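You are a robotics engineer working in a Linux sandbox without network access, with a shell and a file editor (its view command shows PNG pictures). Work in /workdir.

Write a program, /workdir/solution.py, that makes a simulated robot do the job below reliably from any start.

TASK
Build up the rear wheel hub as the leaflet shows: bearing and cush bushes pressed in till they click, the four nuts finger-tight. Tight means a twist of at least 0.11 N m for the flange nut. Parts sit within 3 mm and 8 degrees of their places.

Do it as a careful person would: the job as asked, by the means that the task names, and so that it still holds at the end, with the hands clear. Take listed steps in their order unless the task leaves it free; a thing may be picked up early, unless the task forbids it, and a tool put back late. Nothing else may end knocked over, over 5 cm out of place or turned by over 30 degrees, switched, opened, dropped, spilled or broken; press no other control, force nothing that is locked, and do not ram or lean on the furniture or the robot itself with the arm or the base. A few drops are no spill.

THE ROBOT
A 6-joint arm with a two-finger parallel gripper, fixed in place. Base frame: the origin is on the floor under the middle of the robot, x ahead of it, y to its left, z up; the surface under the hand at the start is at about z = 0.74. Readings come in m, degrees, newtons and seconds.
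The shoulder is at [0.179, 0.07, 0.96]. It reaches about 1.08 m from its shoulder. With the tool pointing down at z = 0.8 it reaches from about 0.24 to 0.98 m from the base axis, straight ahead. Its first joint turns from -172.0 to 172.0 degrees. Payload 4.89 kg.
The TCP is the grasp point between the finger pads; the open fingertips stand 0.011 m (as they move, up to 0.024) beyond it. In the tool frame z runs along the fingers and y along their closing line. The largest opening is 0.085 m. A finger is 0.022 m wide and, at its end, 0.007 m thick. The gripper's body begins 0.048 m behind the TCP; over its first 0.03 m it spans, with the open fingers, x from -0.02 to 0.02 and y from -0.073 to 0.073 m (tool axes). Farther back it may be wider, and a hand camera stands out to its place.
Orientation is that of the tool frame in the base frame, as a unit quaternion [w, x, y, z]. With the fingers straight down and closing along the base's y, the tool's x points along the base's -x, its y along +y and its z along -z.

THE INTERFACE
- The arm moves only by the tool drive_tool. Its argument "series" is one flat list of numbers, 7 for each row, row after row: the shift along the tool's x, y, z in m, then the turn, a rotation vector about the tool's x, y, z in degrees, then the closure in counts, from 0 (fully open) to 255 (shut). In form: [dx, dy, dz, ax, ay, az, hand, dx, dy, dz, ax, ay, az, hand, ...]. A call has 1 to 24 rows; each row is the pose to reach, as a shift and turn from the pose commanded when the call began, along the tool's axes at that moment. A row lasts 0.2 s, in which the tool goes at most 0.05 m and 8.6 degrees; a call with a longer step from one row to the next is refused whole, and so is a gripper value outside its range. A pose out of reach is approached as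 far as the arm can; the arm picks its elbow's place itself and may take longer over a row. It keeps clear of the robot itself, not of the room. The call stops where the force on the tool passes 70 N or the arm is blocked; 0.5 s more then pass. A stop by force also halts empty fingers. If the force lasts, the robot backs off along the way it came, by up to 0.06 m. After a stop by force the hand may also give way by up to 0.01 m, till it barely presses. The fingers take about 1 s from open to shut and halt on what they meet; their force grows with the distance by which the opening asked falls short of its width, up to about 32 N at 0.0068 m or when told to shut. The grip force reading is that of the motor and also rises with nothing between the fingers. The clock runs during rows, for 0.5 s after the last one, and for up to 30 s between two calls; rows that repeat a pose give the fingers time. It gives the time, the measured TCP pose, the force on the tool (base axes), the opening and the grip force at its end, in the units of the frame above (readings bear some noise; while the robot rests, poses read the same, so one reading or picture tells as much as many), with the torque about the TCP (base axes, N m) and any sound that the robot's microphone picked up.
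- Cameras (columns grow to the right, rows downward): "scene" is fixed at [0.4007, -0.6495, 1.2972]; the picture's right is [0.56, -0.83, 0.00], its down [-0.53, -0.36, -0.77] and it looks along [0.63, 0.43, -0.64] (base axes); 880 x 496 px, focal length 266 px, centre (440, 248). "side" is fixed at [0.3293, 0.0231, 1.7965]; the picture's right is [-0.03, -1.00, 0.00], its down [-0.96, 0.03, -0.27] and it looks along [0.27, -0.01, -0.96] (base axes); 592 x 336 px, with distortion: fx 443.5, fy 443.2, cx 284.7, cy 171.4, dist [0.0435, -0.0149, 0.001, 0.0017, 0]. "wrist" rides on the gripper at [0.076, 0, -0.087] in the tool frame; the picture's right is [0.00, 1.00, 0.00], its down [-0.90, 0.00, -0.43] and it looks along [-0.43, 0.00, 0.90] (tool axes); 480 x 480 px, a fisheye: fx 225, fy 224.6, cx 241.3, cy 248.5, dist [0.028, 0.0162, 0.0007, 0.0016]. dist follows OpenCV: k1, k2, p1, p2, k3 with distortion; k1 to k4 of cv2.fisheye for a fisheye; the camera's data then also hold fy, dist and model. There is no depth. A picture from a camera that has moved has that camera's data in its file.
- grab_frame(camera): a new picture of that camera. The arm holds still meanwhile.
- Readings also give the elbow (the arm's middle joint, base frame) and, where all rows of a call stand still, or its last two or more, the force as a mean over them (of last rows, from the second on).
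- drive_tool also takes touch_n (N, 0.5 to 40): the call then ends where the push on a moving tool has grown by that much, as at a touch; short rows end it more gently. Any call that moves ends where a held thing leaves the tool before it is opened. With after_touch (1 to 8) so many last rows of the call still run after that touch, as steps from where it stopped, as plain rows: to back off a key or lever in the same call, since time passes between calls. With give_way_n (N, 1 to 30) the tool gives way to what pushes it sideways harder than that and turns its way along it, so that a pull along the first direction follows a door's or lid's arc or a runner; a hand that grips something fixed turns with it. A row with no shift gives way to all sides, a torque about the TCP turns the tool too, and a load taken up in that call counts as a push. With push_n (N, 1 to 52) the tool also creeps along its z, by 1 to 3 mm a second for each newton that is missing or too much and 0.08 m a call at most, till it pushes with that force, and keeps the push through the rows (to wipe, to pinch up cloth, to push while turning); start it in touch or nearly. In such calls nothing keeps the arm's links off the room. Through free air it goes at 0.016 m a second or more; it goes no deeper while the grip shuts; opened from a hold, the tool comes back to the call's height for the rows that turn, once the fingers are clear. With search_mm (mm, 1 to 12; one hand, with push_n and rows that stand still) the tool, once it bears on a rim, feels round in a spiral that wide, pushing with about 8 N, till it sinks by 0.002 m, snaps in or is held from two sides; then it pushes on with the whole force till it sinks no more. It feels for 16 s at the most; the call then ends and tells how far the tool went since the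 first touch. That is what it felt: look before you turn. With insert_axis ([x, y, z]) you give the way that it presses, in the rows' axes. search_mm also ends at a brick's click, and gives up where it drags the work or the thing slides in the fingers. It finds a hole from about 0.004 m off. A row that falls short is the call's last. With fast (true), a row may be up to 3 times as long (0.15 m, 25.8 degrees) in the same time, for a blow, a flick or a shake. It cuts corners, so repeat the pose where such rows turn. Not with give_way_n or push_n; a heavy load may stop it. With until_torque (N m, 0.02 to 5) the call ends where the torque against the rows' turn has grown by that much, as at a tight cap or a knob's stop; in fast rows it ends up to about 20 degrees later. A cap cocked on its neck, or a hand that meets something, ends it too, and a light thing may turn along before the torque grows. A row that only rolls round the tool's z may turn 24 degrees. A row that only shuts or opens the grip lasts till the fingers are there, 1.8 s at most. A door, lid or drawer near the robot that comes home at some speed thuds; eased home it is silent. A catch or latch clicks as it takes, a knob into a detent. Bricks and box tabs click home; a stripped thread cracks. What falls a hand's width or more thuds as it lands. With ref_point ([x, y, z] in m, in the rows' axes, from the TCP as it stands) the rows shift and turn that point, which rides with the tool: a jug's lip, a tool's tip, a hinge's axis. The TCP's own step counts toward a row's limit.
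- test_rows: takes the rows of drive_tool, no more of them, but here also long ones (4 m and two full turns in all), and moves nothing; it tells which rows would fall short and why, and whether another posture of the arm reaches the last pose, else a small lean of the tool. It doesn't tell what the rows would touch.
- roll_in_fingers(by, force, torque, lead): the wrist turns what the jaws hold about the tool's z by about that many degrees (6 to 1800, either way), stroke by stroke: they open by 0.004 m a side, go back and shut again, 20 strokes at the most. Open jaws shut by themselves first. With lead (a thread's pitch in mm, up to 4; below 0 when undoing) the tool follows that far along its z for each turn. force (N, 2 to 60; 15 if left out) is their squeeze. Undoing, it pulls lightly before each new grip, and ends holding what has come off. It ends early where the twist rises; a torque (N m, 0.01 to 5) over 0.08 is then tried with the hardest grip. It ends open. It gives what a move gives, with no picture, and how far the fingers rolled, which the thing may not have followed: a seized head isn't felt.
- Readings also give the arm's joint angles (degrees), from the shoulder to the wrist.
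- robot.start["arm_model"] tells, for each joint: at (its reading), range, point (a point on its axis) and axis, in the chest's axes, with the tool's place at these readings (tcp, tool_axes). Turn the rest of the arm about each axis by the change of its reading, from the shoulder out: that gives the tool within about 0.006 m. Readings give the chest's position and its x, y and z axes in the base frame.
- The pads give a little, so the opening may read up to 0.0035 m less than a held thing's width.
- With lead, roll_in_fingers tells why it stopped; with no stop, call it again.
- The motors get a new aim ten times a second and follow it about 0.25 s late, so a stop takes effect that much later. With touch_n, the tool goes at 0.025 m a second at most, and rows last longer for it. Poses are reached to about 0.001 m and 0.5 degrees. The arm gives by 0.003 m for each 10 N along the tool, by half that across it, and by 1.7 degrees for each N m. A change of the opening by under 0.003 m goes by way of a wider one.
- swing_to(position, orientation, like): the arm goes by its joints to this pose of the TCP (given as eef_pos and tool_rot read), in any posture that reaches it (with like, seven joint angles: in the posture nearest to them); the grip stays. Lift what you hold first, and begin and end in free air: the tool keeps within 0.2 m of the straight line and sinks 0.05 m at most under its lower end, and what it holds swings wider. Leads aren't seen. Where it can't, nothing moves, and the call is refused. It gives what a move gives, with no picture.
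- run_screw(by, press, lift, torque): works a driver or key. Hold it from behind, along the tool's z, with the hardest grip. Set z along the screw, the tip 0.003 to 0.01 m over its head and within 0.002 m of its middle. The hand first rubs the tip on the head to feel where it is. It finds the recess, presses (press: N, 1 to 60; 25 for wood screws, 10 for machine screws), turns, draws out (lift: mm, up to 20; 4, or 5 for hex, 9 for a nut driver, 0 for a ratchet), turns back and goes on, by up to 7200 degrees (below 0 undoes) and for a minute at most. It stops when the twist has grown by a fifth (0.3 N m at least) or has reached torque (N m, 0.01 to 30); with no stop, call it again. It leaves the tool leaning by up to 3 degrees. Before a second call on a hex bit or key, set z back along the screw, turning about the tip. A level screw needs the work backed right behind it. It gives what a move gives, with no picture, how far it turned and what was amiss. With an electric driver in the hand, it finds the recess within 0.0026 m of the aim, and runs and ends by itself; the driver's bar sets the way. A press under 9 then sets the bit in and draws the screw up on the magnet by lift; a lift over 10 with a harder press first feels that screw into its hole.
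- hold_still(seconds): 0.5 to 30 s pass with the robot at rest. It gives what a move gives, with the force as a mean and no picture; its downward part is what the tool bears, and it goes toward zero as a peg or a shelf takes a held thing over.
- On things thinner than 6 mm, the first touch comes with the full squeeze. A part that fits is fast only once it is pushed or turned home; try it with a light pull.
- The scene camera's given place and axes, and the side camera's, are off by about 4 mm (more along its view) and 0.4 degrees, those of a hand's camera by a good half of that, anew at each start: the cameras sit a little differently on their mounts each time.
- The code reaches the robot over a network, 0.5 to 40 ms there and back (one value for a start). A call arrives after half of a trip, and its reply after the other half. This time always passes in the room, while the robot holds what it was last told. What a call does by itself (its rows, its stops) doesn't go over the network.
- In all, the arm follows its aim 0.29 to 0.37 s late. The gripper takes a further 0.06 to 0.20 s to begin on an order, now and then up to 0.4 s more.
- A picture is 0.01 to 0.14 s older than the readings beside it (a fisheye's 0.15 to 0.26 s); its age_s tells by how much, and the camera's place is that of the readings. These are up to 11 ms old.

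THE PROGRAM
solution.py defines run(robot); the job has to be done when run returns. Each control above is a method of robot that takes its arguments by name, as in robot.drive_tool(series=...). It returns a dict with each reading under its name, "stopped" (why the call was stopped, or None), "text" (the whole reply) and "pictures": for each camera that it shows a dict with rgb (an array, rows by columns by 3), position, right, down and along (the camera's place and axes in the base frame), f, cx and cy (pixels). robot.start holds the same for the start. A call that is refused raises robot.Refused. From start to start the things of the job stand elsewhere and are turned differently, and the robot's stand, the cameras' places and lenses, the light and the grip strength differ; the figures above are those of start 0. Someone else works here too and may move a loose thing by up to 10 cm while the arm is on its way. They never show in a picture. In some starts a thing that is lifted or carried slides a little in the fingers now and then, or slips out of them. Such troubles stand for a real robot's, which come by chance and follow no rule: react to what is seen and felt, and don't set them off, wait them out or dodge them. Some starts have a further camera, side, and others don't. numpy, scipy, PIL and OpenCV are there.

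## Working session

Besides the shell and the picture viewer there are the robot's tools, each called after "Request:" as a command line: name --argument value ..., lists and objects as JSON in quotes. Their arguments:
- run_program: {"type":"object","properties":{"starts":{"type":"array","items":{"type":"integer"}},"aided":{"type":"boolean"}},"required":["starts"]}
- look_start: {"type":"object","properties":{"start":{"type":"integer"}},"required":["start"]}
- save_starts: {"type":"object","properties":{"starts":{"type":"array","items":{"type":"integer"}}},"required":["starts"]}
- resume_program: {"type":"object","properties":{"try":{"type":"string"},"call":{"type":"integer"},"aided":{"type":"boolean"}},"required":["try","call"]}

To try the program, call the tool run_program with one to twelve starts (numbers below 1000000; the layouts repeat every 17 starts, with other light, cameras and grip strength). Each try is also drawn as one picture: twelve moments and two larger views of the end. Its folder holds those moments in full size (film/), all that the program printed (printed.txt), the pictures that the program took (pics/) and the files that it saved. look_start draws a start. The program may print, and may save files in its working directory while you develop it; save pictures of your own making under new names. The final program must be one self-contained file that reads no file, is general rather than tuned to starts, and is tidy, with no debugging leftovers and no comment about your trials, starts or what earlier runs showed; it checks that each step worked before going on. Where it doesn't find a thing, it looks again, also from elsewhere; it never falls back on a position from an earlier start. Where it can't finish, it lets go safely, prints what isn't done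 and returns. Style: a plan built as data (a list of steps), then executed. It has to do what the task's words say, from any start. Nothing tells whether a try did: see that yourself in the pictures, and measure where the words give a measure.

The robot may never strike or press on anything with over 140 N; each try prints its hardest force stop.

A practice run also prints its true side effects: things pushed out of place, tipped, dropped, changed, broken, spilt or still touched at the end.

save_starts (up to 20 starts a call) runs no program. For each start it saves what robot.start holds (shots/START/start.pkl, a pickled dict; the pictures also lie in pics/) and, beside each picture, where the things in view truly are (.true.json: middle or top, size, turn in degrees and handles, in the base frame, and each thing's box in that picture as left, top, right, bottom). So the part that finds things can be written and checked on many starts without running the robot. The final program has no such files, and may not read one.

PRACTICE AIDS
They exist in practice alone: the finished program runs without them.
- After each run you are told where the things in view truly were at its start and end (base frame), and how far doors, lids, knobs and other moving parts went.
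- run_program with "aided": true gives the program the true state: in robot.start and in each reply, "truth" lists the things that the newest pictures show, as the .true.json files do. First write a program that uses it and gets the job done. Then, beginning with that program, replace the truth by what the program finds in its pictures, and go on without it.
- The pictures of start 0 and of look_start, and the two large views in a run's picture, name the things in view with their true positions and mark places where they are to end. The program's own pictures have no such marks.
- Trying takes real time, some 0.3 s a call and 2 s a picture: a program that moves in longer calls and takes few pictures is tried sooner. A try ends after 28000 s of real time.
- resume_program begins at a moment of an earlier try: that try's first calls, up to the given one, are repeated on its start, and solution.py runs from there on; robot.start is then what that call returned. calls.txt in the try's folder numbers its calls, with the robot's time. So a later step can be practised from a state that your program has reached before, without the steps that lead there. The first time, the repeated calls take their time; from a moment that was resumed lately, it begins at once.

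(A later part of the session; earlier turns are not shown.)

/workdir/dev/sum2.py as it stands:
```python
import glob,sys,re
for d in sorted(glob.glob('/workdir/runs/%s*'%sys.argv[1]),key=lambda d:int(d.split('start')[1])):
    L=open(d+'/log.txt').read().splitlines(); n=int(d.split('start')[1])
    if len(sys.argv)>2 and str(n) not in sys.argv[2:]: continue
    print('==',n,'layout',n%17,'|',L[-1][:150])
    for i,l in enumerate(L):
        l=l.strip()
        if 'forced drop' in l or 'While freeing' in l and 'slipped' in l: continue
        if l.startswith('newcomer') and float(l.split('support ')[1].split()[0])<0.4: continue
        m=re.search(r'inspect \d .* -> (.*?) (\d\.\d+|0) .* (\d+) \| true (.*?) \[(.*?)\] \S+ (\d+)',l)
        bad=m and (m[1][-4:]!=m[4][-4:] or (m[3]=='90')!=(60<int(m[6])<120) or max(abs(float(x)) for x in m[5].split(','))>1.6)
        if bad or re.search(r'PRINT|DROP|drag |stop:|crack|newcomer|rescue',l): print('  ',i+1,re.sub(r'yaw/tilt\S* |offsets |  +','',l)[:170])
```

Request:
run_program --starts '[164,165,166,167,168,169,170,171,172,173,174,175]' --aided true

```text
start 164: the program ran to its end; ended at 2213 s after 1009 calls; force stops 0; side effects: none; picture: runs/060_start164/film.png
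truly, at the start (base frame, m): distance tube middle [0.746, 0.387, 0.762], turned -171.0 degrees; sprocket carrier middle [0.939, 0.215, 0.761], turned -50.0 degrees; bright drive sprocket middle [0.517, 0.397, 0.757], turned -34.0 degrees; axle collar middle [0.777, 0.243, 0.75], turned -64.0 degrees; wheel bearing middle [1.089, 0.239, 0.746], turned -37.0 degrees; cush bush middle [0.688, 0.092, 0.752], turned 174.0 degrees; cush bush middle [0.811, 0.068, 0.752], turned -157.0 degrees; cush bush middle [0.799, 0.417, 0.752], turned 126.0 degrees; cush bush middle [0.796, 0.345, 0.752], turned -89.0 degrees; flange nut middle [0.418, 0.492, 0.746], turned -19.0 degrees; flange nut middle [0.699, 0.74, 0.746], turned 118.0 degrees; flange nut middle [0.587, 0.671, 0.746], turned 7.0 degrees; flange nut middle [0.573, 0.226, 0.746], turned -38.0 degrees; indicator lens middle [0.23, 0.654, 0.765], turned -45.0 degrees; indicator bulb middle [0.184, 0.573, 0.762], turned -45.0 degrees; stop lamp bulb middle [0.145, 0.612, 0.765], turned -45.0 degrees
truly, at the end (base frame, m): distance tube middle [0.693, 0.311, 0.793], turned 177.0 degrees; sprocket carrier middle [0.693, 0.311, 0.833], turned 44.0 degrees; bright drive sprocket middle [0.693, 0.311, 0.841], turned 44.0 degrees; axle collar middle [0.693, 0.311, 0.852], turned 108.0 degrees; wheel bearing middle [0.693, 0.311, 0.822], turned -138.0 degrees; cush bush middle [0.667, 0.285, 0.818], turned 107.0 degrees; cush bush middle [0.719, 0.285, 0.818], turned 42.0 degrees; cush bush middle [0.719, 0.337, 0.818], turned -77.0 degrees; cush bush middle [0.667, 0.337, 0.818], turned -90.0 degrees; flange nut middle [0.65, 0.312, 0.85], turned 41.0 degrees; flange nut middle [0.692, 0.268, 0.85], turned 108.0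 degrees; flange nut middle [0.736, 0.31, 0.85], turned -58.0 degrees; flange nut middle [0.694, 0.354, 0.85], turned -64.0 degrees; sprocket board middle [0.485, 0.419, 0.747], turned -32.0 degrees; hub leaflet middle [0.941, 0.464, 0.873], turned -46.0 degrees
bearing: the arm was stopped: forced drop
While freeing the hand: the bearing has slipped out of the fingers
cush bush 1: the arm was stopped: forced drop
While freeing the hand: the cush bush has slipped out of the fingers
cush bush 4: the arm was stopped: forced drop
While freeing the hand: the cush bush has slipped out of the fingers
sprocket carrier: the arm was stopped: forced drop
While freeing the hand: the sprocket carrier has slipped out of the fingers
sprocket: the arm was stopped: forced drop
While freeing the hand: the sprocket has slipped out of the fingers
flange nut 3: the flange nut is not where it was seen

start 165: the program ran to its end; ended at 1500 s after 783 calls; force stops 0; side effects: none; picture: runs/060_start165/film.png
truly, at the start (base frame, m): distance tube middle [0.632, -0.072, 0.762], turned 117.0 degrees; sprocket carrier middle [0.847, -0.154, 0.761], turned 89.0 degrees; bright drive sprocket middle [0.701, 0.246, 0.757], turned -110.0 degrees; axle collar middle [0.938, 0.116, 0.75], turned -8.0 degrees; wheel bearing middle [0.912, -0.315, 0.746], turned 155.0 degrees; cush bush middle [0.842, -0.248, 0.752], turned 17.0 degrees; cush bush middle [0.758, -0.141, 0.752], turned -34.0 degrees; cush bush middle [0.73, -0.316, 0.752], turned 12.0 degrees; cush bush middle [0.762, -0.251, 0.752], turned 79.0 degrees; flange nut middle [0.948, 0.069, 0.746], turned -104.0 degrees; flange nut middle [0.94, 0.031, 0.746], turned 133.0 degrees; flange nut middle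 [0.872, 0.336, 0.746], turned 89.0 degrees; flange nut middle [0.65, 0.076, 0.746], turned 120.0 degrees; sprocket board middle [0.701, 0.246, 0.747], turned -110.0 degrees
truly, at the end (base frame, m): distance tube middle [0.81, 0.03, 0.793], turned 61.0 degrees; sprocket carrier middle [0.81, 0.03, 0.833], turned 180.0 degrees; bright drive sprocket middle [0.811, 0.03, 0.841], turned -90.0 degrees; axle collar middle [0.81, 0.03, 0.852], turned 21.0 degrees; wheel bearing middle [0.81, 0.03, 0.822], turned 90.0 degrees; cush bush middle [0.81, 0.067, 0.818], turned -49.0 degrees; cush bush middle [0.847, 0.03, 0.818], turned -10.0 degrees; cush bush middle [0.81, -0.007, 0.818], turned -42.0 degrees; cush bush middle [0.773, 0.03, 0.818], turned 16.0 degrees; flange nut middle [0.841, 0.06, 0.85], turned -103.0 degrees; flange nut middle [0.78, 0.061, 0.85], turned 12.0 degrees; flange nut middle [0.84, -0.001, 0.85], turned 105.0 degrees; flange nut middle [0.78, 0.0, 0.85], turned 16.0 degrees; sprocket board middle [0.701, 0.246, 0.747], turned -110.0 degrees; hub leaflet middle [1.087, -0.035, 0.873], turned -87.0 degrees
cush bush 1: the arm was stopped: forced drop
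While freeing the hand: the cush bush has slipped out of the fingers
sprocket carrier: the arm was stopped: forced drop
While freeing the hand: the sprocket carrier has slipped out of the fingers
sprocket: the arm was stopped: forced drop
While freeing the hand: the sprocket has slipped out of the fingers
flange nut 1: the arm was stopped: forced drop
While freeing the hand: the flange nut has slipped out of the fingers

start 166: the program ran to its end; ended at 1644 s after 840 calls; force stops 0; side effects: none; picture: runs/060_start166/film.png
truly, at the start (base frame, m): distance tube middle [0.622, -0.628, 0.762], turned 84.0 degrees; sprocket carrier middle [0.499, -0.703, 0.761], turned -106.0 degrees; bright drive sprocket middle [0.675, -0.343, 0.757], turned -135.0 degrees; axle collar middle [0.284, -0.663, 0.75], turned 164.0 degrees; wheel bearing middle [0.364, -0.448, 0.746], turned -80.0 degrees; cush bush middle [0.246, -0.72, 0.752], turned -76.0 degrees; cush bush middle [0.503, -0.858, 0.752], turned -30.0 degrees; cush bush middle [0.543, -0.38, 0.752], turned -50.0 degrees; cush bush middle [0.33, -0.497, 0.752], turned -138.0 degrees; flange nut middle [0.756, -0.433, 0.746], turned 67.0 degrees; flange nut middle [0.854, -0.312, 0.746], turned -132.0 degrees; flange nut middle [0.717, -0.462, 0.746], turned 146.0 degrees; flange nut middle [0.387, -0.541, 0.746], turned -145.0 degrees; sprocket board middle [0.675, -0.343, 0.747], turned -135.0 degrees
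truly, at the end (base frame, m): distance tube middle [0.559, -0.516, 0.793], turned 85.0 degrees; sprocket carrier middle [0.559, -0.516, 0.833], turned -136.0 degrees; bright drive sprocket middle [0.559, -0.517, 0.841], turned -135.0 degrees; axle collar middle [0.559, -0.517, 0.852], turned 101.0 degrees; wheel bearing middle [0.559, -0.516, 0.822], turned -141.0 degrees; cush bush middle [0.532, -0.542, 0.818], turned -135.0 degrees; cush bush middle [0.532, -0.49, 0.818], turned -165.0 degrees; cush bush middle [0.585, -0.542, 0.818], turned -44.0 degrees; cush bush middle [0.585, -0.49, 0.818], turned 157.0 degrees; flange nut middle [0.559, -0.473, 0.85], turned -16.0 degrees; flange nut middle [0.558, -0.559, 0.85], turned 146.0 degrees; flange nut middle [0.516, -0.516, 0.85], turned 134.0 degrees; flange nut middle [0.602, -0.517, 0.85], turned 139.0 degrees; sprocket board middle [0.676, -0.342, 0.747], turned -135.0 degrees; hub leaflet middle [0.757, -0.715, 0.873], turned -135.0 degrees
cush bush 3: the arm was stopped: forced drop
While freeing the hand: the arm was stopped: stopped in row 2: the held thing left the tool; the commanded pose is now the measured one
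While freeing the hand: the cush bush has slipped out of the fingers
cush bush 4: the cush bush has slid in the fingers
sprocket carrier: the arm was stopped: forced drop
While freeing the hand: the sprocket carrier has slipped out of the fingers
sprocket: the arm was stopped: forced drop
While freeing the hand: the sprocket has slipped out of the fingers
sprocket: the sprocket has slid in the fingers
flange nut 1: the flange nut has slid in the fingers

start 167: the program ran to its end; ended at 2605 s after 1151 calls; force stops 0; side effects: none; picture: runs/060_start167/film.png
truly, at the start (base frame, m): distance tube middle [0.507, -0.694, 0.762], turned 144.0 degrees; sprocket carrier middle [0.357, -0.683, 0.761], turned -38.0 degrees; bright drive sprocket middle [0.623, -0.325, 0.757], turned -131.0 degrees; axle collar middle [0.162, -0.482, 0.75], turned 164.0 degrees; wheel bearing middle [0.708, -0.463, 0.746], turned -11.0 degrees; cush bush middle [0.191, -0.665, 0.752], turned 163.0 degrees; cush bush middle [0.462, -0.626, 0.752], turned -88.0 degrees; cush bush middle [0.312, -0.446, 0.752], turned 17.0 degrees; cush bush middle [0.245, -0.372, 0.752], turned -145.0 degrees; flange nut middle [0.744, -0.196, 0.746], turned 149.0 degrees; flange nut middle [0.826, -0.321, 0.746], turned -6.0 degrees; flange nut middle [0.397, -0.432, 0.746], turned 43.0 degrees; flange nut middle [0.365, -0.391, 0.746], turned -154.0 degrees; indicator bulb middle [0.785, 0.028, 0.762], turned -135.0 degrees
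truly, at the end (base frame, m): 
distance tube: the arm was stopped: forced drop
While freeing the hand: the distance tube has slipped out of the fingers
distance tube: the distance tube is not where it was seen
bearing: the arm was stopped: stopped in row 14: the held thing left the tool; the commanded pose is now the measured one
While freeing the hand: the bearing has slipped out of the fingers
cush bush 3: the arm was stopped: forced drop
While freeing the hand: the cush bush has slipped out of the fingers
sprocket carrier: the arm was stopped: forced drop
While freeing the hand: the sprocket carrier has slipped out of the fingers
sprocket: the arm was stopped: forced drop
While freeing the hand: the sprocket has slipped out of the fingers
flange nut 3: the arm was stopped: forced drop
While freeing the hand: the flange nut has slipped out of the fingers
flange nut 3: the fingers missed the flange nut
flange nut 3: the arm was stopped: stopped in row 4: the held thing left the tool; the commanded pose is now the measured one
While freeing the hand: the flange nut has slipped out of the fingers
flange nut 3: the fingers missed the flange nut

start 168: the program ran to its end; ended at 2864 s after 1252 calls; force stops 0; side effects: none; picture: runs/060_start168/film.png
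truly, at the start (base frame, m): distance tube middle [0.491, -0.617, 0.762], turned -48.0 degrees; sprocket carrier middle [0.44, -0.765, 0.761], turned -39.0 degrees; bright drive sprocket middle [0.74, -0.382, 0.757], turned -135.0 degrees; axle collar middle [0.632, -0.637, 0.75], turned -174.0 degrees; wheel bearing middle [0.38, -0.379, 0.746], turned 77.0 degrees; cush bush middle [0.294, -0.594, 0.752], turned -156.0 degrees; cush bush middle [0.297, -0.707, 0.752], turned -172.0 degrees; cush bush middle [0.364, -0.491, 0.752], turned 39.0 degrees; cush bush middle [0.437, -0.59, 0.752], turned -168.0 degrees; flange nut middle [0.663, -0.593, 0.746], turned -130.0 degrees; flange nut middle [0.898, -0.323, 0.746], turned 93.0 degrees; flange nut middle [0.849, -0.483, 0.746], turned 144.0 degrees; flange nut middle [0.678, -0.484, 0.746], turned 136.0 degrees; indicator bulb middle [0.82, -0.007, 0.762], turned -135.0 degrees; stop lamp bulb middle [0.859, 0.032, 0.765], turned -135.0 degrees
truly, at the end (base frame, m): distance tube middle [0.559, -0.516, 0.793], turned -104.0 degrees; sprocket carrier middle [0.559, -0.516, 0.833], turned -46.0 degrees; bright drive sprocket middle [0.559, -0.517, 0.841], turned 45.0 degrees; axle collar middle [0.558, -0.516, 0.852], turned 59.0 degrees; wheel bearing middle [0.559, -0.516, 0.822], turned 10.0 degrees; cush bush middle [0.532, -0.49, 0.818], turned -76.0 degrees; cush bush middle [0.532, -0.542, 0.818], turned 124.0 degrees; cush bush middle [0.585, -0.542, 0.818], turned -30.0 degrees; cush bush middle [0.585, -0.49, 0.818], turned -30.0 degrees; flange nut middle [0.516, -0.516, 0.85], turned -112.0 degrees; flange nut middle [0.558, -0.559, 0.85], turned 34.0 degrees; flange nut middle [0.559,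 -0.473, 0.85], turned 151.0 degrees; flange nut middle [0.602, -0.517, 0.85], turned -146.0 degrees; sprocket board middle [0.755, -0.371, 0.747], turned -138.0 degrees; hub leaflet middle [0.739, -0.727, 0.873], turned -135.0 degrees
cush bush 2: the arm was stopped: forced drop
While freeing the hand: the cush bush has slipped out of the fingers
cush bush 3: the cush bush is not where it was seen
sprocket carrier: the arm was stopped: forced drop
While freeing the hand: the sprocket carrier has slipped out of the fingers
sprocket: the arm was stopped: stopped in row 2: the held thing left the tool; the commanded pose is now the measured one
While freeing the hand: the sprocket has slipped out of the fingers
sprocket: the arm was stopped: forced drop
While freeing the hand: the sprocket has slipped out of the fingers
sprocket: the arm was stopped: stopped in row 10: the held thing left the tool; the commanded pose is now the measured one
While freeing the hand: the sprocket has slipped out of the fingers
flange nut 1: the arm was stopped: forced drop
While freeing the hand: the flange nut has slipped out of the fingers
flange nut 2: the arm was stopped: forced drop
While freeing the hand: the flange nut has slipped out of the fingers
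flange nut 4: the flange nut has slid in the fingers
flange nut 4: the flange nut has slid in the fingers
axle collar: the arm was stopped: stopped in row 11: the held thing left the tool; the commanded pose is now the measured one
While freeing the hand: the axle collar has slipped out of the fingers
axle collar: the arm was stopped: stopped in row 14: the held thing left the tool; the commanded pose is now the measured one
While freeing the hand: the axle collar has slipped out of the fingers

start 169: the program ran to its end; ended at 2455 s after 1106 calls; force stops 0; side effects: none; picture: runs/060_start169/film.png
truly, at the start (base frame, m): distance tube middle [0.63, 0.297, 0.762], turned -113.0 degrees; sprocket carrier middle [0.799, 0.335, 0.761], turned 161.0 degrees; bright drive sprocket middle [0.249, 0.52, 0.757], turned -18.0 degrees; axle collar middle [0.559, 0.271, 0.75], turned 174.0 degrees; wheel bearing middle [0.578, 0.346, 0.746], turned 106.0 degrees; cush bush middle [0.664, 0.128, 0.752], turned -107.0 degrees; cush bush middle [0.661, 0.424, 0.752], turned -53.0 degrees; cush bush middle [0.476, 0.237, 0.752], turned -18.0 degrees; cush bush middle [0.662, 0.364, 0.752], turned 145.0 degrees; flange nut middle [0.353, 0.392, 0.746], turned 101.0 degrees; flange nut middle [0.483, 0.633, 0.746], turned -75.0 degrees; flange nut middle [0.63, 0.459, 0.746], turned 37.0 degrees; flange nut middle [0.542, 0.541, 0.746], turned -132.0 degrees; sprocket board middle [0.249, 0.52, 0.747], turned -18.0 degrees
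truly, at the end (base frame, m): distance tube middle [0.481, 0.452, 0.793], turned 165.0 degrees; sprocket carrier middle [0.481, 0.452, 0.833], turned 134.0 degrees; bright drive sprocket middle [0.481, 0.453, 0.841], turned -136.0 degrees; axle collar middle [0.559, 0.271, 0.75], turned 174.0 degrees; wheel bearing middle [0.481, 0.453, 0.822], turned 44.0 degrees; cush bush middle [0.507, 0.426, 0.818], turned -175.0 degrees; cush bush middle [0.507, 0.479, 0.818], turned -119.0 degrees; cush bush middle [0.455, 0.479, 0.818], turned 148.0 degrees; cush bush middle [0.455, 0.426, 0.818], turned 79.0 degrees; flange nut middle [0.48, 0.409, 0.85], turned 62.0 degrees; flange nut middle [0.614, 0.551, 0.748], turned -168.0 degrees; flange nut middle [0.438, 0.453, 0.85], turned 3.0 degrees; flange nut middle [0.481, 0.495, 0.85], turned 123.0 degrees; sprocket board middle [0.249, 0.52, 0.747], turned -18.0 degrees; hub leaflet middle [0.632, 0.69, 0.873], turned -40.0 degrees
cush bush 2: the arm was stopped: forced drop
While freeing the hand: the cush bush has slipped out of the fingers
sprocket: the arm was stopped: forced drop
While freeing the hand: the sprocket has slipped out of the fingers
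flange nut 3: the flange nut has slid in the fingers
flange nut 4: the arm was stopped: forced drop
While freeing the hand: the flange nut has slipped out of the fingers
flange nut 4: the fallen flange nut has only been shifted
flange nut 4: the fallen flange nut has only been shifted
flange nut 4: the fallen flange nut has only been shifted
flange nut 4: the fallen flange nut has only been shifted
flange nut 4: the fallen flange nut has only been shifted
flange nut 4: the fallen flange nut has only been shifted
flange nut 4: the fallen flange nut has only been shifted
flange nut 4: the fallen flange nut has only been shifted
flange nut 4: the fallen flange nut has only been shifted
flange nut 4: the fallen flange nut has only been shifted
flange nut 4: the hand cannot get at the flange nut
flange nut 4: the fallen flange nut has only been shifted
flange nut 4: the fallen flange nut has only been shifted
Stopped at flange nut 4: too many tries have failed. Not done: flange nut 4, bushes home under the nuts, axle collar, bushes home at the end.

start 170: the program ran to its end; ended at 1857 s after 901 calls; force stops 0; side effects: none; picture: runs/060_start170/film.png
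truly, at the start (base frame, m): distance tube middle [0.573, 0.119, 0.762], turned 179.0 degrees; sprocket carrier middle [0.508, -0.167, 0.761], turned 142.0 degrees; bright drive sprocket middle [0.653, 0.28, 0.757], turned -101.0 degrees; axle collar middle [0.8, 0.02, 0.75], turned -29.0 degrees; wheel bearing middle [0.532, -0.003, 0.746], turned 23.0 degrees; cush bush middle [0.632, -0.287, 0.752], turned 141.0 degrees; cush bush middle [0.639, -0.094, 0.752], turned -60.0 degrees; cush bush middle [0.538, -0.29, 0.752], turned 73.0 degrees; cush bush middle [0.687, -0.324, 0.752], turned 177.0 degrees; flange nut middle [0.796, 0.222, 0.746], turned 138.0 degrees; flange nut middle [0.824, 0.332, 0.746], turned 76.0 degrees; flange nut middle [0.854, 0.273, 0.746], turned -118.0 degrees; flange nut middle [0.719, -0.157, 0.746], turned -147.0 degrees; blue-ringed bright gear middle [0.65, -0.415, 0.748], turned -90.0 degrees; red-ringed bright gear middle [0.56, -0.495, 0.748], turned -90.0 degrees
truly, at the end (base frame, m): distance tube middle [0.66, 0.03, 0.793], turned 93.0 degrees; sprocket carrier middle [0.66, 0.03, 0.833], turned 180.0 degrees; bright drive sprocket middle [0.66, 0.031, 0.841], turned -90.0 degrees; axle collar middle [0.66, 0.03, 0.852], turned -82.0 degrees; wheel bearing middle [0.66, 0.03, 0.822], turned 11.0 degrees; cush bush middle [0.66, 0.067, 0.818], turned 76.0 degrees; cush bush middle [0.697, 0.03, 0.818], turned 15.0 degrees; cush bush middle [0.623, 0.03, 0.818], turned 14.0 degrees; cush bush middle [0.66, -0.007, 0.818], turned -160.0 degrees; flange nut middle [0.629, 0.0, 0.85], turned -104.0 degrees; flange nut middle [0.69, 0.0, 0.85], turned -6.0 degrees; flange nut middle [0.63, 0.061, 0.85], turned 137.0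 degrees; flange nut middle [0.69, 0.061, 0.85], turned 135.0 degrees; sprocket board middle [0.653, 0.28, 0.747], turned -101.0 degrees; hub leaflet middle [0.941, 0.03, 0.873], turned -90.0 degrees
bearing: the arm was stopped: forced drop
While freeing the hand: the bearing has slipped out of the fingers
cush bush 1: the arm was stopped: forced drop
While freeing the hand: the cush bush has slipped out of the fingers
cush bush 4: the cush bush is not where it was seen
sprocket carrier: the arm was stopped: forced drop
While freeing the hand: the sprocket carrier has slipped out of the fingers
sprocket: the arm was stopped: forced drop
While freeing the hand: the sprocket has slipped out of the fingers
flange nut 2: the arm was stopped: forced drop
While freeing the hand: the flange nut has slipped out of the fingers

start 171: the program ran to its end; ended at 2061 s after 961 calls; force stops 0; side effects: none; picture: runs/060_start171/film.png
truly, at the start (base frame, m): distance tube middle [0.345, -0.835, 0.762], turned -142.0 degrees; sprocket carrier middle [0.39, -0.728, 0.761], turned -157.0 degrees; bright drive sprocket middle [0.546, -0.267, 0.757], turned -147.0 degrees; axle collar middle [0.593, -0.592, 0.75], turned 72.0 degrees; wheel bearing middle [0.626, -0.554, 0.746], turned -49.0 degrees; cush bush middle [0.232, -0.407, 0.752], turned -166.0 degrees; cush bush middle [0.261, -0.569, 0.752], turned -154.0 degrees; cush bush middle [0.347, -0.605, 0.752], turned 66.0 degrees; cush bush middle [0.336, -0.509, 0.752], turned -43.0 degrees; flange nut middle [0.778, -0.259, 0.746], turned -86.0 degrees; flange nut middle [0.608, -0.463, 0.746], turned -24.0 degrees; flange nut middle [0.366, -0.43, 0.746], turned -46.0 degrees; flange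 nut middle [0.658, -0.42, 0.746], turned -58.0 degrees; indicator bulb middle [0.75, -0.007, 0.762], turned -135.0 degrees; stop lamp bulb middle [0.788, 0.032, 0.765], turned -135.0 degrees; indicator lens middle [0.831, -0.053, 0.765], turned -135.0 degrees
truly, at the end (base frame, m): distance tube middle [0.487, -0.516, 0.793], turned 146.0 degrees; sprocket carrier middle [0.488, -0.516, 0.833], turned -135.0 degrees; bright drive sprocket middle [0.488, -0.517, 0.841], turned -46.0 degrees; axle collar middle [0.489, -0.516, 0.852], turned 102.0 degrees; wheel bearing middle [0.488, -0.516, 0.822], turned -119.0 degrees; cush bush middle [0.514, -0.49, 0.818], turned 135.0 degrees; cush bush middle [0.462, -0.542, 0.818], turned -91.0 degrees; cush bush middle [0.462, -0.49, 0.818], turned 3.0 degrees; cush bush middle [0.514, -0.542, 0.818], turned 117.0 degrees; flange nut middle [0.488, -0.559, 0.85], turned -68.0 degrees; flange nut middle [0.445, -0.516, 0.85], turned 32.0 degrees; flange nut middle [0.531, -0.516, 0.85], turned -35.0 degrees; flange nut middle [0.488, -0.473, 0.85], turned -111.0 degrees; sprocket board middle [0.558, -0.234, 0.747], turned -149.0 degrees; hub leaflet middle [0.666, -0.731, 0.873], turned -135.0 degrees
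cush bush 1: the arm was stopped: forced drop
While freeing the hand: the cush bush has slipped out of the fingers
cush bush 4: the cush bush is not where it was seen
cush bush 4: the arm was stopped: forced drop
While freeing the hand: the cush bush has slipped out of the fingers
sprocket carrier: the arm was stopped: forced drop
While freeing the hand: the sprocket carrier has slipped out of the fingers
sprocket: the arm was stopped: forced drop
While freeing the hand: the sprocket has slipped out of the fingers
flange nut 3: the arm was stopped: forced drop
While freeing the hand: the flange nut has slipped out of the fingers
flange nut 3: the arm was stopped: stopped in row 11: the held thing left the tool; the commanded pose is now the measured one
While freeing the hand: the flange nut has slipped out of the fingers
axle collar: the arm was stopped: forced drop
While freeing the hand: the axle collar has slipped out of the fingers

start 172: the program ran to its end; ended at 1791 s after 850 calls; force stops 0; side effects: none; picture: runs/060_start172/film.png
truly, at the start (base frame, m): distance tube middle [0.774, -0.214, 0.762], turned -150.0 degrees; sprocket carrier middle [0.885, -0.234, 0.761], turned -69.0 degrees; bright drive sprocket middle [0.708, 0.207, 0.757], turned -62.0 degrees; axle collar middle [0.749, -0.154, 0.75], turned 135.0 degrees; wheel bearing middle [0.94, -0.112, 0.746], turned 96.0 degrees; cush bush middle [0.644, -0.233, 0.752], turned -23.0 degrees; cush bush middle [0.951, -0.043, 0.752], turned -23.0 degrees; cush bush middle [0.658, 0.028, 0.752], turned 4.0 degrees; cush bush middle [0.808, -0.388, 0.752], turned 90.0 degrees; flange nut middle [0.908, 0.079, 0.746], turned -124.0 degrees; flange nut middle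 [0.868, 0.257, 0.746], turned 140.0 degrees; flange nut middle [0.904, 0.131, 0.746], turned 63.0 degrees; flange nut middle [0.865, 0.203, 0.746], turned 39.0 degrees; sprocket board middle [0.708, 0.207, 0.747], turned -62.0 degrees; indicator bulb middle [0.635, 0.525, 0.762], turned -90.0 degrees
truly, at the end (base frame, m): distance tube middle [0.81, -0.02, 0.793], turned 126.0 degrees; sprocket carrier middle [0.81, -0.02, 0.833], turned -91.0 degrees; bright drive sprocket middle [0.81, -0.02, 0.841], turned -91.0 degrees; axle collar middle [0.81, -0.021, 0.852], turned 71.0 degrees; wheel bearing middle [0.81, -0.02, 0.822], turned -135.0 degrees; cush bush middle [0.773, -0.02, 0.818], turned -89.0 degrees; cush bush middle [0.847, -0.02, 0.818], turned -26.0 degrees; cush bush middle [0.81, 0.017, 0.818], turned -61.0 degrees; cush bush middle [0.81, -0.057, 0.818], turned 23.0 degrees; flange nut middle [0.841, 0.01, 0.85], turned 137.0 degrees; flange nut middle [0.84, -0.051, 0.85], turned 78.0 degrees; flange nut middle [0.779, -0.05, 0.85], turned 58.0 degrees; flange nut middle [0.78, 0.01, 0.85], turned -44.0 degrees; sprocket board middle [0.708, 0.207, 0.747], turned -62.0 degrees; hub leaflet middle [1.091, -0.02, 0.873], turned -90.0 degrees
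bearing: the arm was stopped: forced drop
While freeing the hand: the bearing has slipped out of the fingers
sprocket: the arm was stopped: forced drop
While freeing the hand: the sprocket has slipped out of the fingers
flange nut 1: the arm was stopped: forced drop
While freeing the hand: the flange nut has slipped out of the fingers
flange nut 3: the arm was stopped: forced drop
While freeing the hand: the flange nut has slipped out of the fingers

start 173: the program ran to its end; ended at 1787 s after 857 calls; force stops 0; side effects: none; picture: runs/060_start173/film.png
truly, at the start (base frame, m): distance tube middle [0.437, -0.33, 0.762], turned 15.0 degrees; sprocket carrier middle [0.427, -0.629, 0.761], turned -111.0 degrees; bright drive sprocket middle [0.661, -0.298, 0.757], turned -136.0 degrees; axle collar middle [0.284, -0.554, 0.75], turned -64.0 degrees; wheel bearing middle [0.391, -0.418, 0.746], turned -87.0 degrees; cush bush middle [0.387, -0.311, 0.752], turned -8.0 degrees; cush bush middle [0.308, -0.728, 0.752], turned 7.0 degrees; cush bush middle [0.59, -0.565, 0.752], turned -142.0 degrees; cush bush middle [0.22, -0.433, 0.752], turned 138.0 degrees; flange nut middle [0.889, -0.432, 0.746], turned 147.0 degrees; flange nut middle [0.921, -0.308, 0.746], turned 25.0 degrees; flange nut middle [0.66, -0.486, 0.746], turned -21.0 degrees; flange nut middle [0.543, -0.341, 0.746], turned 56.0 degrees
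truly, at the end (base frame, m): distance tube middle [0.523, -0.481, 0.793], turned -61.0 degrees; sprocket carrier middle [0.523, -0.481, 0.833], turned -135.0 degrees; bright drive sprocket middle [0.523, -0.482, 0.841], turned -135.0 degrees; axle collar middle [0.523, -0.481, 0.852], turned -129.0 degrees; wheel bearing middle [0.523, -0.481, 0.822], turned 120.0 degrees; cush bush middle [0.549, -0.455, 0.818], turned -74.0 degrees; cush bush middle [0.497, -0.507, 0.818], turned 84.0 degrees; cush bush middle [0.549, -0.507, 0.818], turned -137.0 degrees; cush bush middle [0.497, -0.455, 0.818], turned 75.0 degrees; flange nut middle [0.524, -0.438, 0.85], turned 153.0 degrees; flange nut middle [0.523, -0.524, 0.85], turned -63.0 degrees; flange nut middle [0.566, -0.481, 0.85], turned -31.0 degrees; flange nut middle [0.48, -0.481, 0.85], turned 149.0 degrees; sprocket board middle [0.661, -0.298, 0.747], turned -136.0 degrees; hub leaflet middle [0.738, -0.668, 0.873], turned -137.0 degrees
bearing: the arm was stopped: forced drop
While freeing the hand: the bearing has slipped out of the fingers
cush bush 4: the arm was stopped: forced drop
While freeing the hand: the cush bush has slipped out of the fingers
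sprocket carrier: the arm was stopped: forced drop
While freeing the hand: the sprocket carrier has slipped out of the fingers
sprocket: the arm was stopped: forced drop
While freeing the hand: the sprocket has slipped out of the fingers
flange nut 3: the arm was stopped: forced drop
While freeing the hand: the flange nut has slipped out of the fingers

start 174: the program ran to its end; ended at 3194 s after 1435 calls; force stops 0; side effects: none; picture: runs/060_start174/film.png
truly, at the start (base frame, m): distance tube middle [0.28, -0.616, 0.762], turned -9.0 degrees; sprocket carrier middle [0.238, -0.731, 0.761], turned -110.0 degrees; bright drive sprocket middle [0.545, -0.441, 0.757], turned -127.0 degrees; axle collar middle [0.029, -0.604, 0.75], turned -44.0 degrees; wheel bearing middle [0.126, -0.824, 0.746], turned -142.0 degrees; cush bush middle [0.338, -0.684, 0.752], turned -79.0 degrees; cush bush middle [0.29, -0.847, 0.752], turned -152.0 degrees; cush bush middle [0.487, -0.703, 0.752], turned 100.0 degrees; cush bush middle [0.163, -0.632, 0.752], turned -5.0 degrees; flange nut middle [0.801, -0.502, 0.746], turned 8.0 degrees; flange nut middle [0.72, -0.395, 0.746], turned -142.0 degrees; flange nut middle [0.295, -0.535, 0.746], turned -178.0 degrees; flange nut middle [0.427, -0.726, 0.746], turned -58.0 degrees
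truly, at the end (base frame, m): distance tube middle [0.417, -0.587, 0.793], turned -77.0 degrees; sprocket carrier middle [0.417, -0.587, 0.833], turned -135.0 degrees; bright drive sprocket middle [0.418, -0.587, 0.841], turned 135.0 degrees; axle collar middle [0.417, -0.587, 0.852], turned -109.0 degrees; wheel bearing middle [0.417, -0.587, 0.822], turned -120.0 degrees; cush bush middle [0.443, -0.561, 0.818], turned -145.0 degrees; cush bush middle [0.391, -0.613, 0.818], turned -83.0 degrees; cush bush middle [0.443, -0.613, 0.818], turned 104.0 degrees; cush bush middle [0.391, -0.561, 0.818], turned -63.0 degrees; flange nut middle [0.417, -0.544, 0.85], turned -66.0 degrees; flange nut middle [0.417, -0.63, 0.85], turned 151.0 degrees; flange nut middle [0.46, -0.587, 0.85], turned -29.0 degrees; flange nut middle [0.374, -0.587, 0.85], turned -86.0 degrees; sprocket board middle [0.545, -0.441, 0.747], turned -127.0 degrees; hub leaflet middle [0.648, -0.732, 0.873], turned -133.0 degrees
bearing: the arm was stopped: forced drop
While freeing the hand: the bearing has slipped out of the fingers
cush bush 4: the arm was stopped: forced drop
While freeing the hand: the cush bush has slipped out of the fingers
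cush bush 4: the arm was stopped: stopped in row 2: the held thing left the tool; the commanded pose is now the measured one
While freeing the hand: the cush bush has slipped out of the fingers
cush bush 4: the arm was stopped: stopped in row 14: the held thing left the tool; the commanded pose is now the measured one
While freeing the hand: the cush bush has slipped out of the fingers
cush bush 4: the cush bush is not where it was seen
cush bush 4: no cush bush could be taken
cush bush 4: the arm was stopped: stopped in row 2: the held thing left the tool; the commanded pose is now the measured one
While freeing the hand: the cush bush has slipped out of the fingers
cush bush 4: the arm was stopped: stopped in row 20: the held thing left the tool; the commanded pose is now the measured one
While freeing the hand: the cush bush has slipped out of the fingers
sprocket carrier: the arm was stopped: forced drop
While freeing the hand: the sprocket carrier has slipped out of the fingers
sprocket: the arm was stopped: forced drop
While freeing the hand: the sprocket has slipped out of the fingers
flange nut 1: the arm was stopped: forced drop
While freeing the hand: the flange nut has slipped out of the fingers
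flange nut 1: the flange nut has slid in the fingers
axle collar: the arm was stopped: forced drop
While freeing the hand: the axle collar has slipped out of the fingers

start 175: the program ran to its end; ended at 1647 s after 750 calls; force stops 0; side effects: none; picture: runs/060_start175/film.png
truly, at the start (base frame, m): distance tube middle [0.523, -0.625, 0.762], turned -41.0 degrees; sprocket carrier middle [0.363, -0.562, 0.761], turned -38.0 degrees; bright drive sprocket middle [0.723, -0.327, 0.757], turned -132.0 degrees; axle collar middle [0.189, -0.639, 0.75], turned -82.0 degrees; wheel bearing middle [0.376, -0.708, 0.746], turned 55.0 degrees; cush bush middle [0.41, -0.379, 0.752], turned -94.0 degrees; cush bush middle [0.581, -0.283, 0.752], turned 121.0 degrees; cush bush middle [0.324, -0.295, 0.752], turned 110.0 degrees; cush bush middle [0.284, -0.637, 0.752], turned -81.0 degrees; flange nut middle [0.698, -0.492, 0.746], turned 126.0 degrees; flange nut middle [0.461, -0.315, 0.746], turned 37.0 degrees; flange nut middle [0.453, -0.504, 0.746], turned 46.0 degrees; flange nut middle [0.449, -0.417, 0.746], turned -40.0 degrees; red-ringed bright gear middle [0.117, -0.746, 0.748], turned -135.0 degrees; yellow-ringed dark gear middle [0.06, -0.803, 0.748], turned -135.0 degrees; blue-ringed bright gear middle [0.237, -0.753, 0.748], turned -135.0 degrees
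truly, at the end (base frame, m): distance tube middle [0.559, -0.446, 0.793], turned -104.0 degrees; sprocket carrier middle [0.427, -0.597, 0.761], turned -98.0 degrees; bright drive sprocket middle [0.723, -0.327, 0.757], turned -132.0 degrees; axle collar middle [0.189, -0.639, 0.75], turned -82.0 degrees; wheel bearing middle [0.559, -0.445, 0.822], turned -11.0 degrees; cush bush middle [0.585, -0.472, 0.818], turned -155.0 degrees; cush bush middle [0.532, -0.419, 0.818], turned 61.0 degrees; cush bush middle [0.585, -0.419, 0.818], turned 47.0 degrees; cush bush middle [0.532, -0.472, 0.818], turned -149.0 degrees; flange nut middle [0.698, -0.492, 0.746], turned 126.0 degrees; flange nut middle [0.461, -0.315, 0.746], turned 37.0 degrees; flange nut middle [0.542, -0.222, 0.746], turned 36.0 degrees; flange nut middle [0.356, -0.379, 0.746], turned -40.0 degrees; sprocket board middle [0.723, -0.327, 0.747], turned -132.0 degrees; hub leaflet middle [0.768, -0.641, 0.873], turned -135.0 degrees
cush bush 4: the cush bush has slid in the fingers
cush bush 4: the cush bush has slid in the fingers
sprocket carrier: the arm was stopped: forced drop
While freeing the hand: the sprocket carrier has slipped out of the fingers
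sprocket carrier: the fingers missed the sprocket carrier
sprocket carrier: the sprocket carrier is not where it was seen
sprocket carrier: the fingers missed the sprocket carrier
sprocket carrier: the fallen sprocket carrier could not be lifted
sprocket carrier: the fallen sprocket carrier could not be lifted
sprocket carrier: the fallen sprocket carrier could not be lifted
sprocket carrier: the fallen sprocket carrier could not be lifted
sprocket carrier: the fallen sprocket carrier could not be lifted
sprocket carrier: the fallen sprocket carrier could not be lifted
sprocket carrier: the fallen sprocket carrier could not be lifted
sprocket carrier: the fallen sprocket carrier could not be lifted
sprocket carrier: the fallen sprocket carrier could not be lifted
sprocket carrier: the fallen sprocket carrier could not be lifted
Stopped at sprocket carrier: too many tries have failed. Not done: sprocket carrier, sprocket, flange nut 1, flange nut 2, flange nut 3, flange nut 4, bushes home under the nuts, axle collar, bushes home at the end.
```

```bash
cd /workdir; python3 dev/sum2.py 060 169 175 | cut -c1-175 | head -70; tail -2 runs/060_start167/log.txt | cut -c1-300; grep -h "DROP" runs/060*/log.txt | wc -l
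```

```text
== 169 layout 16 |  2455 #1105 end clicks 5 [('llar', [0.559, 0.271, 0.75], 0), (' nut', [0.614, 0.551, 0.748], 103)]
   27 DROP cush bush [-70.9, -43.7] height 141.9
   33 newcomer cush bush [-86.2, -97.2] 10.8 lean 79 support 2.82 | true cush bush [1.3, 0.1, -0.1] 90
   36 359 #192 rescue [108.0.0.] opening 0.033 short [0.3, -0.0, -6.8]
   74 DROP sprocket [1.9, 47.2] height 144.3
   80 newcomer sprocket [0.3, 0.1] 118.2 lean 3 support 2.22 | true bright drive sprocket [-1.0, -1.9, 1.3] 0
   83 818 #405 rescue [43.2.1.] opening 0.065 short [0.2, -0.3, -3.4]
   162 PRINT flange nut 3: the flange nut has slid in the fingers
   193 DROP flange nut [44.3, 0.1] height 162.7
   199 newcomer flange nut [175.0, -19.7] 8.0 lean 50 support 1.77 | true flange nut [-0.0, 1.3, 0.1] 97
   201 PRINT flange nut 4: the fallen flange nut has only been shifted
   205 newcomer flange nut [174.9, -19.4] 8.0 lean 49 support 1.75 | true flange nut [0.7, 1.4, 0.0] 97
   207 PRINT flange nut 4: the fallen flange nut has only been shifted
   211 newcomer flange nut [174.6, -19.6] 7.9 lean 50 support 1.71 | true flange nut [0.6, 1.1, -0.0] 97
   213 PRINT flange nut 4: the fallen flange nut has only been shifted
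   217 newcomer flange nut [175.2, -18.8] 7.5 lean 70 support 1.55 | true flange nut [0.5, 2.1, -0.4] 97
   219 PRINT flange nut 4: the fallen flange nut has only been shifted
   223 newcomer flange nut [173.9, -18.9] 7.8 lean 48 support 1.66 | true flange nut [0.6, 1.0, -0.2] 97
   225 PRINT flange nut 4: the fallen flange nut has only been shifted
   229 newcomer flange nut [174.2, -18.8] 8.0 lean 51 support 1.64 | true flange nut [0.8, 1.4, 0.0] 97
   231 PRINT flange nut 4: the fallen flange nut has only been shifted
   235 newcomer flange nut [174.2, -19.0] 7.9 lean 54 support 1.57 | true flange nut [0.9, 1.2, -0.1] 97
   237 PRINT flange nut 4: the fallen flange nut has only been shifted
   241 newcomer flange nut [174.1, -19.1] 7.8 lean 50 support 1.84 | true flange nut [0.9, 1.0, -0.1] 97
   243 PRINT flange nut 4: the fallen flange nut has only been shifted
   247 newcomer flange nut [174.0, -18.9] 7.8 lean 52 support 1.58 | true flange nut [0.6, 1.1, -0.2] 97
   249 PRINT flange nut 4: the fallen flange nut has only been shifted
   253 newcomer flange nut [174.1, -18.8] 8.0 lean 52 support 1.68 | true flange nut [0.7, 1.3, 0.0] 97
   255 PRINT flange nut 4: the fallen flange nut has only been shifted
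   259 newcomer flange nut [173.7, -19.2] 7.8 lean 87 support 1.71 | true flange nut [0.7, 1.7, -0.1] 97
   261 PRINT flange nut 4: the hand cannot get at the flange nut
   265 newcomer flange nut [173.3, -18.7] 7.9 lean 52 support 1.81 | true flange nut [0.0, 1.8, -0.0] 97
   267 PRINT flange nut 4: the fallen flange nut has only been shifted
   271 newcomer flange nut [173.4, -19.2] 7.2 lean 87 support 1.67 | true flange nut [1.5, 1.4, -0.8] 97
   273 2444 #1099 drag Pose(place=array([0.6188, 0.5543, 0.7826]), yaw=117.37598361325402, tilt=-5.969705315207624, cant=-21.21337398259577) [ 0.035-0.06060.] [ 0.00020.0002 -
   275 PRINT flange nut 4: the fallen flange nut has only been shifted
   277 PRINT Stopped at flange nut 4: too many tries have failed. Not done: flange nut 4, bushes home under the nuts, axle collar, bushes home at the end.
== 175 layout 5 |  1647 #749 end clicks 5 [('rier', [0.427, -0.597, 0.761], 180), ('cket', [0.723, -0.327, 0.757], 0), ('llar', [0.189, -0.639, 0.75], 0), (' nut', [0.6
   56 PRINT cush bush 4: the cush bush has slid in the fingers
   66 PRINT cush bush 4: the cush bush has slid in the fingers
   94 DROP sprocket carrier [0.4, -0.3] height 155.8
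   100 newcomer sprocket carrier [12.1, -209.0] 16.5 lean 3 support 1.93 | true sprocket carrier [-0.3, -0.9, -4.5] 180
   103 PRINT sprocket carrier: the fingers missed the sprocket carrier
   107 newcomer sprocket carrier [11.8, -208.3] 17.1 lean 4 support 1.98 | true sprocket carrier [-0.1, -0.2, -4.0] 180
   110 PRINT sprocket carrier: the sprocket carrier is not where it was seen
   114 newcomer sprocket carrier [11.9, -209.0] 17.0 lean 3 support 1.96 | true sprocket carrier [-0.5, -0.7, -4.0] 180
   117 PRINT sprocket carrier: the fingers missed the sprocket carrier
   121 newcomer sprocket carrier [12.5, -208.4] 17.4 lean 2 support 1.93 | true sprocket carrier [0.3, -0.8, -3.6] 180
   123 903 #458 rescue [95.2. -0.] opening 0.056 short [-0.2, -0.2, 15.6]
   124 PRINT sprocket carrier: the fallen sprocket carrier could not be lifted
   128 newcomer sprocket carrier [12.1, -208.1] 17.6 lean 3 support 1.96 | true sprocket carrier [0.3, -0.3, -3.4] 180
   130 985 #490 rescue [-205.0.-3.] opening 0.056 short [-0.4, -0.8, 16.8]
   131 PRINT sprocket carrier: the fallen sprocket carrier could not be lifted
   135 newcomer sprocket carrier [11.7, -208.8] 17.5 lean 4 support 1.97 | true sprocket carrier [-0.5, -0.5, -3.5] 180
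   137 1063 #521 rescue [-100.-4.0.] opening 0.056 short [-0.7, -1.2, 15.0]
   138 PRINT sprocket carrier: the fallen sprocket carrier could not be lifted
   142 newcomer sprocket carrier [12.0, -209.4] 16.9 lean 3 support 1.98 | true sprocket carrier [-0.7, -1.1, -4.1] 180
   144 1143 #553 rescue [-10.-0.3.] opening 0.056 short [0.1, -0.7, 17.2]
   145 PRINT sprocket carrier: the fallen sprocket carrier could not be lifted
   149 newcomer sprocket carrier [11.8, -208.0] 17.6 lean 2 support 1.96 | true sprocket carrier [0.1, -0.0, -3.4] 180
   151 1225 #584 rescue [-235.2.-2.] opening 0.056 short [-0.1, 0.2, -1.0]
   152 PRINT sprocket carrier: the fallen sprocket carrier could not be lifted
   156 newcomer sprocket carrier [12.7, -207.6] 16.7 lean 4 support 1.98 | true sprocket carrier [0.0, -0.3, -4.3] 180
   158 1307 #616 rescue [-160.-0.-4.] opening 0.056 short [-0.3, -0.6, -0.0]
   159 PRINT sprocket carrier: the fallen sprocket carrier could not be lifted
   163 newcomer sprocket carrier [11.8, -208.1] 17.2 lean 4 support 2.01 | true sprocket carrier [-0.9, -1.1, -3.8] 180
   165 1391 #648 rescue [50.4.2.] opening 0.056 short [0.1, 0.0, -1.0]
   166 PRINT sprocket carrier: the fallen sprocket carrier could not be lifted
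   170 newcomer sprocket carrier [11.4, -208.1] 16.4 lean 3 support 1.95 | true sprocket carrier [-0.3, -0.8, -4.6] 180
   172 1474 #680 rescue [-70.-2.1.] opening 0.056 short [0.0, 0.4, -0.1]
 2602 #1149 top 4 N excess 0.2 clicks 5
 2605 #1150 end clicks 5 []
65
```

View /workdir/runs/060_start175/film.png

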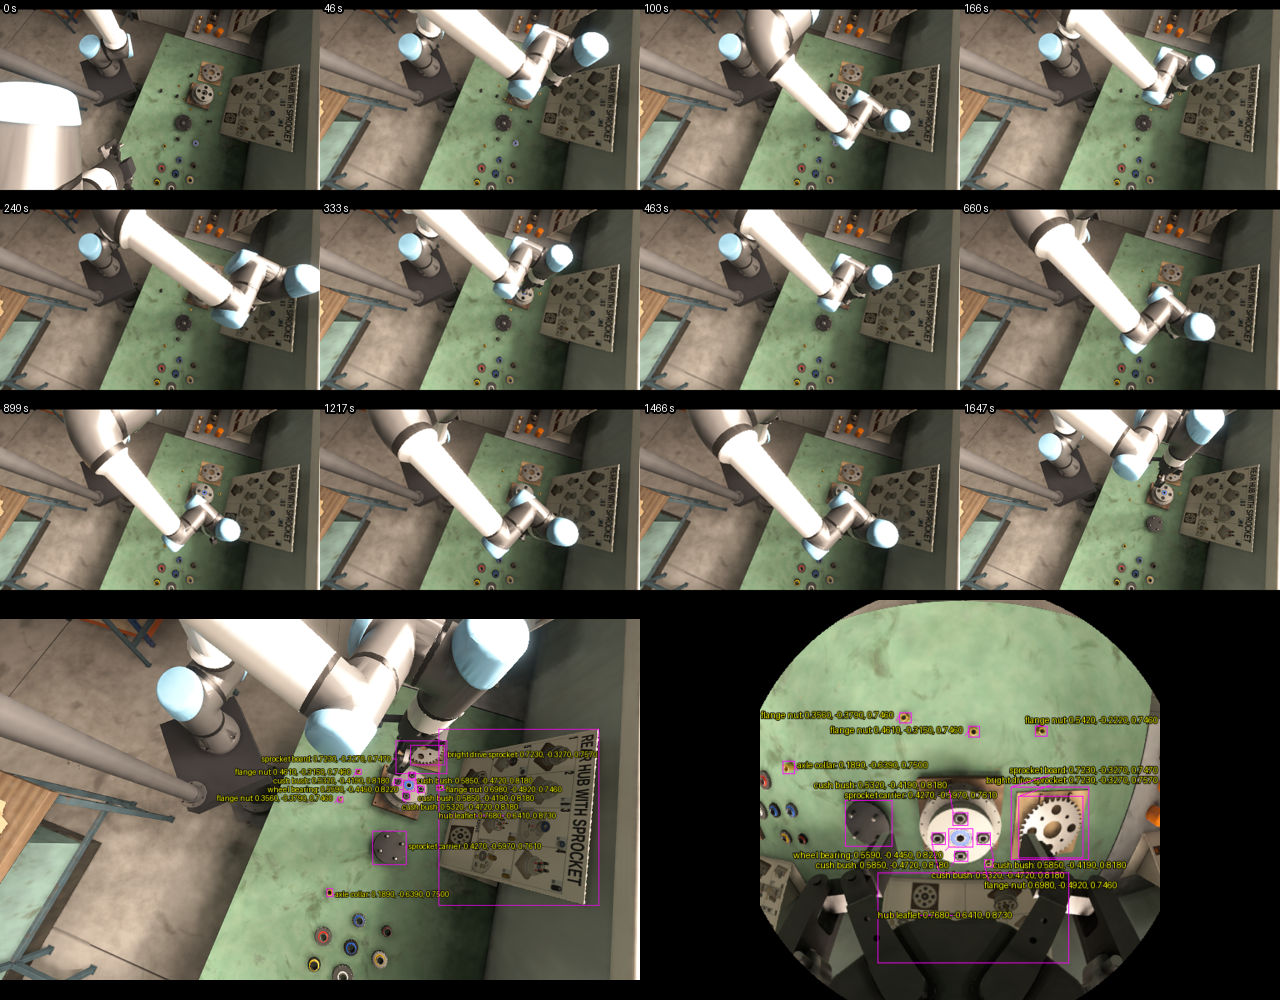

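```bash
cd /workdir; for s in 166 167 168 171 174; do echo "== $s"; grep -n -B3 "stop: stopped in row" runs/060_start$s/log.txt | grep -E "took|rescue|DROP|stop:" | sed 's/  */ /g' | cut -c1-150; done; echo; sed -n 193,207p runs/060_start169/log.txt | sed 's/  */ /g' | cut -c1-160
```

```text
== 166
61- DROP cush bush offsets [-36.8, 1.0] height 149.9
62: stop: stopped in row 2: the held thing left the tool; the commanded pose is now the measured one at 368.6 [533.3, -490.2, 889.9]
== 167
32- 426 #188 took bearing opening 0.037 foot [0.1, -0.0, 22.3] 0.0 off [-0.1, 0.3, -0.0] yaw/tilt 18.82 0
33- DROP bearing offsets [1.4, -0.3] height 130.3
34: stop: stopped in row 14: the held thing left the tool; the commanded pose is now the measured on at 430.7 [524.2, -482.4, 870.3]
225- 2017 #884 took flange nut opening 0.013 foot [-1.5, -0.0, 27.2] 90.0 off [-0.1, -0.9, 3.0] yaw/tilt 87.81 0
226- DROP flange nut offsets [-2.8, -196.7] height 132.3
227: stop: stopped in row 4: the held thing left the tool; the commanded pose is now the measured one at 2019.5 [382.1, -618.0, 872.3]
236- 2114 #922 took flange nut opening 0.0164 foot [0.1, 0.0, 24.3] -90.0 off [-0.2, 0.3, 0.1] yaw/tilt -67.93 0
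238- DROP None offsets [-20.8, -193.3] height 24.7
239: stop: stopped in row 1: the held thing left the tool; the commanded pose is now the measured one at 2145.2 [371.8, -602.8, 764.7]
== 168
93- 885 #416 took sprocket opening 0.0525 foot [0.3, -46.7, 16.0] 0.0 off [0.1, -0.5, -0.3] yaw/tilt -45.27 0
94- DROP sprocket offsets [32.7, 270.9] height 64.6
95: stop: stopped in row 2: the held thing left the tool; the commanded pose is now the measured one at 886.7 [773.3, -348.1, 804.6]
117- 1144 #511 took sprocket opening 0.0522 foot [-0.3, -46.7, 18.8] 0.0 off [-0.4, 0.3, 0.4] yaw/tilt -84.04 0
118- DROP sprocket offsets [4.2, 2.9] height 153.4
119: stop: stopped in row 10: the held thing left the tool; the commanded pose is now the measured on at 1147.9 [563.4, -517.3, 893.4]
311- 2547 #1127 took axle collar opening 0.0193 foot [0.1, -0.0, 24.9] 0.0 off [0.2, 0.2, -0.2] yaw/tilt -9.27 0
312- DROP axle collar offsets [0.7, -0.2] height 159.3
313: stop: stopped in row 11: the held thing left the tool; the commanded pose is now the measured on at 2551.7 [558.8, -517.0, 899.3]
321- 2633 #1160 rescue yaw/tilt/cant [-133. 0. 0.] opening 0.031 short [-0.5, -0.2, -3.9]
322- DROP axle collar offsets [-126.3, 1.9] height 136.7
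323: stop: stopped in row 14: the held thing left the tool; the commanded pose is now the measured on at 2642.4 [470.5, -425.6, 876.7]
== 171
185- 1524 #707 took flange nut opening 0.0141 foot [0.2, -0.0, 23.8] 0.0 off [0.6, 0.2, 0.1] yaw/tilt -57.5 0
187- DROP flange nut offsets [-26.3, -0.8] height 162.3
188: stop: stopped in row 11: the held thing left the tool; the commanded pose is now the measured on at 1527.5 [469.0, -497.8, 902.5]
== 174
76- 802 #385 took cush bush opening 0.0189 foot [-0.1, -0.0, 26.8] -90.0 off [0.6, 0.6, 2.8] yaw/tilt -53.32 0
77- DROP cush bush offsets [-194.5, 48.9] height 61.5
78: stop: stopped in row 2: the held thing left the tool; the commanded pose is now the measured one at 803.1 [314.2, -414.9, 801.5]
101- 1108 #518 took cush bush opening 0.0213 foot [-0.1, 0.0, 24.3] -90.0 off [0.2, 0.1, 0.3] yaw/tilt -233.06 0
103- DROP cush bush offsets [-192.3, 43.4] height 190.1
104: stop: stopped in row 14: the held thing left the tool; the commanded pose is now the measured on at 1113.2 [311.8, -420.3, 930.1]
148- 1707 #769 took cush bush opening 0.0212 foot [0.3, -0.0, 25.0] -90.0 off [-0.6, -0.2, 1.0] yaw/tilt -233.08 0
150- DROP cush bush offsets [-192.3, 49.7] height 189.2
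151: stop: stopped in row 2: the held thing left the tool; the commanded pose is now the measured one at 1714.4 [316.3, -415.9, 929.2]
160- 1808 #808 took cush bush opening 0.0212 foot [-0.6, 0.0, 23.6] -48.0 off [0.2, -0.2, -0.7] yaw/tilt 81.84 42
162- DROP cush bush offsets [-186.0, 47.9] height 191.2
163: stop: stopped in row 20: the held thing left the tool; the commanded pose is now the measured on at 1814.2 [319.5, -421.6, 931.2]

 DROP flange nut offsets [44.3, 0.1] height 162.7
PRINT flange nut 4: the arm was stopped: forced drop
 1439 #711 trouble clicks 5 [(' nut', [0.618, 0.562, 0.748], 97)]
PRINT While freeing the hand: the flange nut has slipped out of the fingers
 sprocket 0.24
 1477 #737 survey hub [0.4809 0.4527 0.8281] 45.3 llar ring ring
 newcomer flange nut [175.0, -19.7] 8.0 lean 50 support 1.77 | true flange nut [-0.0, 1.3, 0.1] 97
 newcomer flange nut [-322.2, 185.7] 23.0 lean 67 support 0.0
PRINT flange nut 4: the fallen flange nut has only been shifted
 1518 #742 trouble clicks 5 [(' nut', [0.617, 0.562, 0.748], 97)]
 sprocket 0.24
 1554 #767 survey hub [0.4809 0.4527 0.8281] 45.3 llar ring ring llar_
 newcomer flange nut [174.9, -19.4] 8.0 lean 49 support 1.75 | true flange nut [0.7, 1.4, 0.0] 97
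 newcomer flange nut [-322.0, 175.1] 29.5 lean 82 support 0.0
PRINT flange nut 4: the fallen flange nut has only been shifted
```

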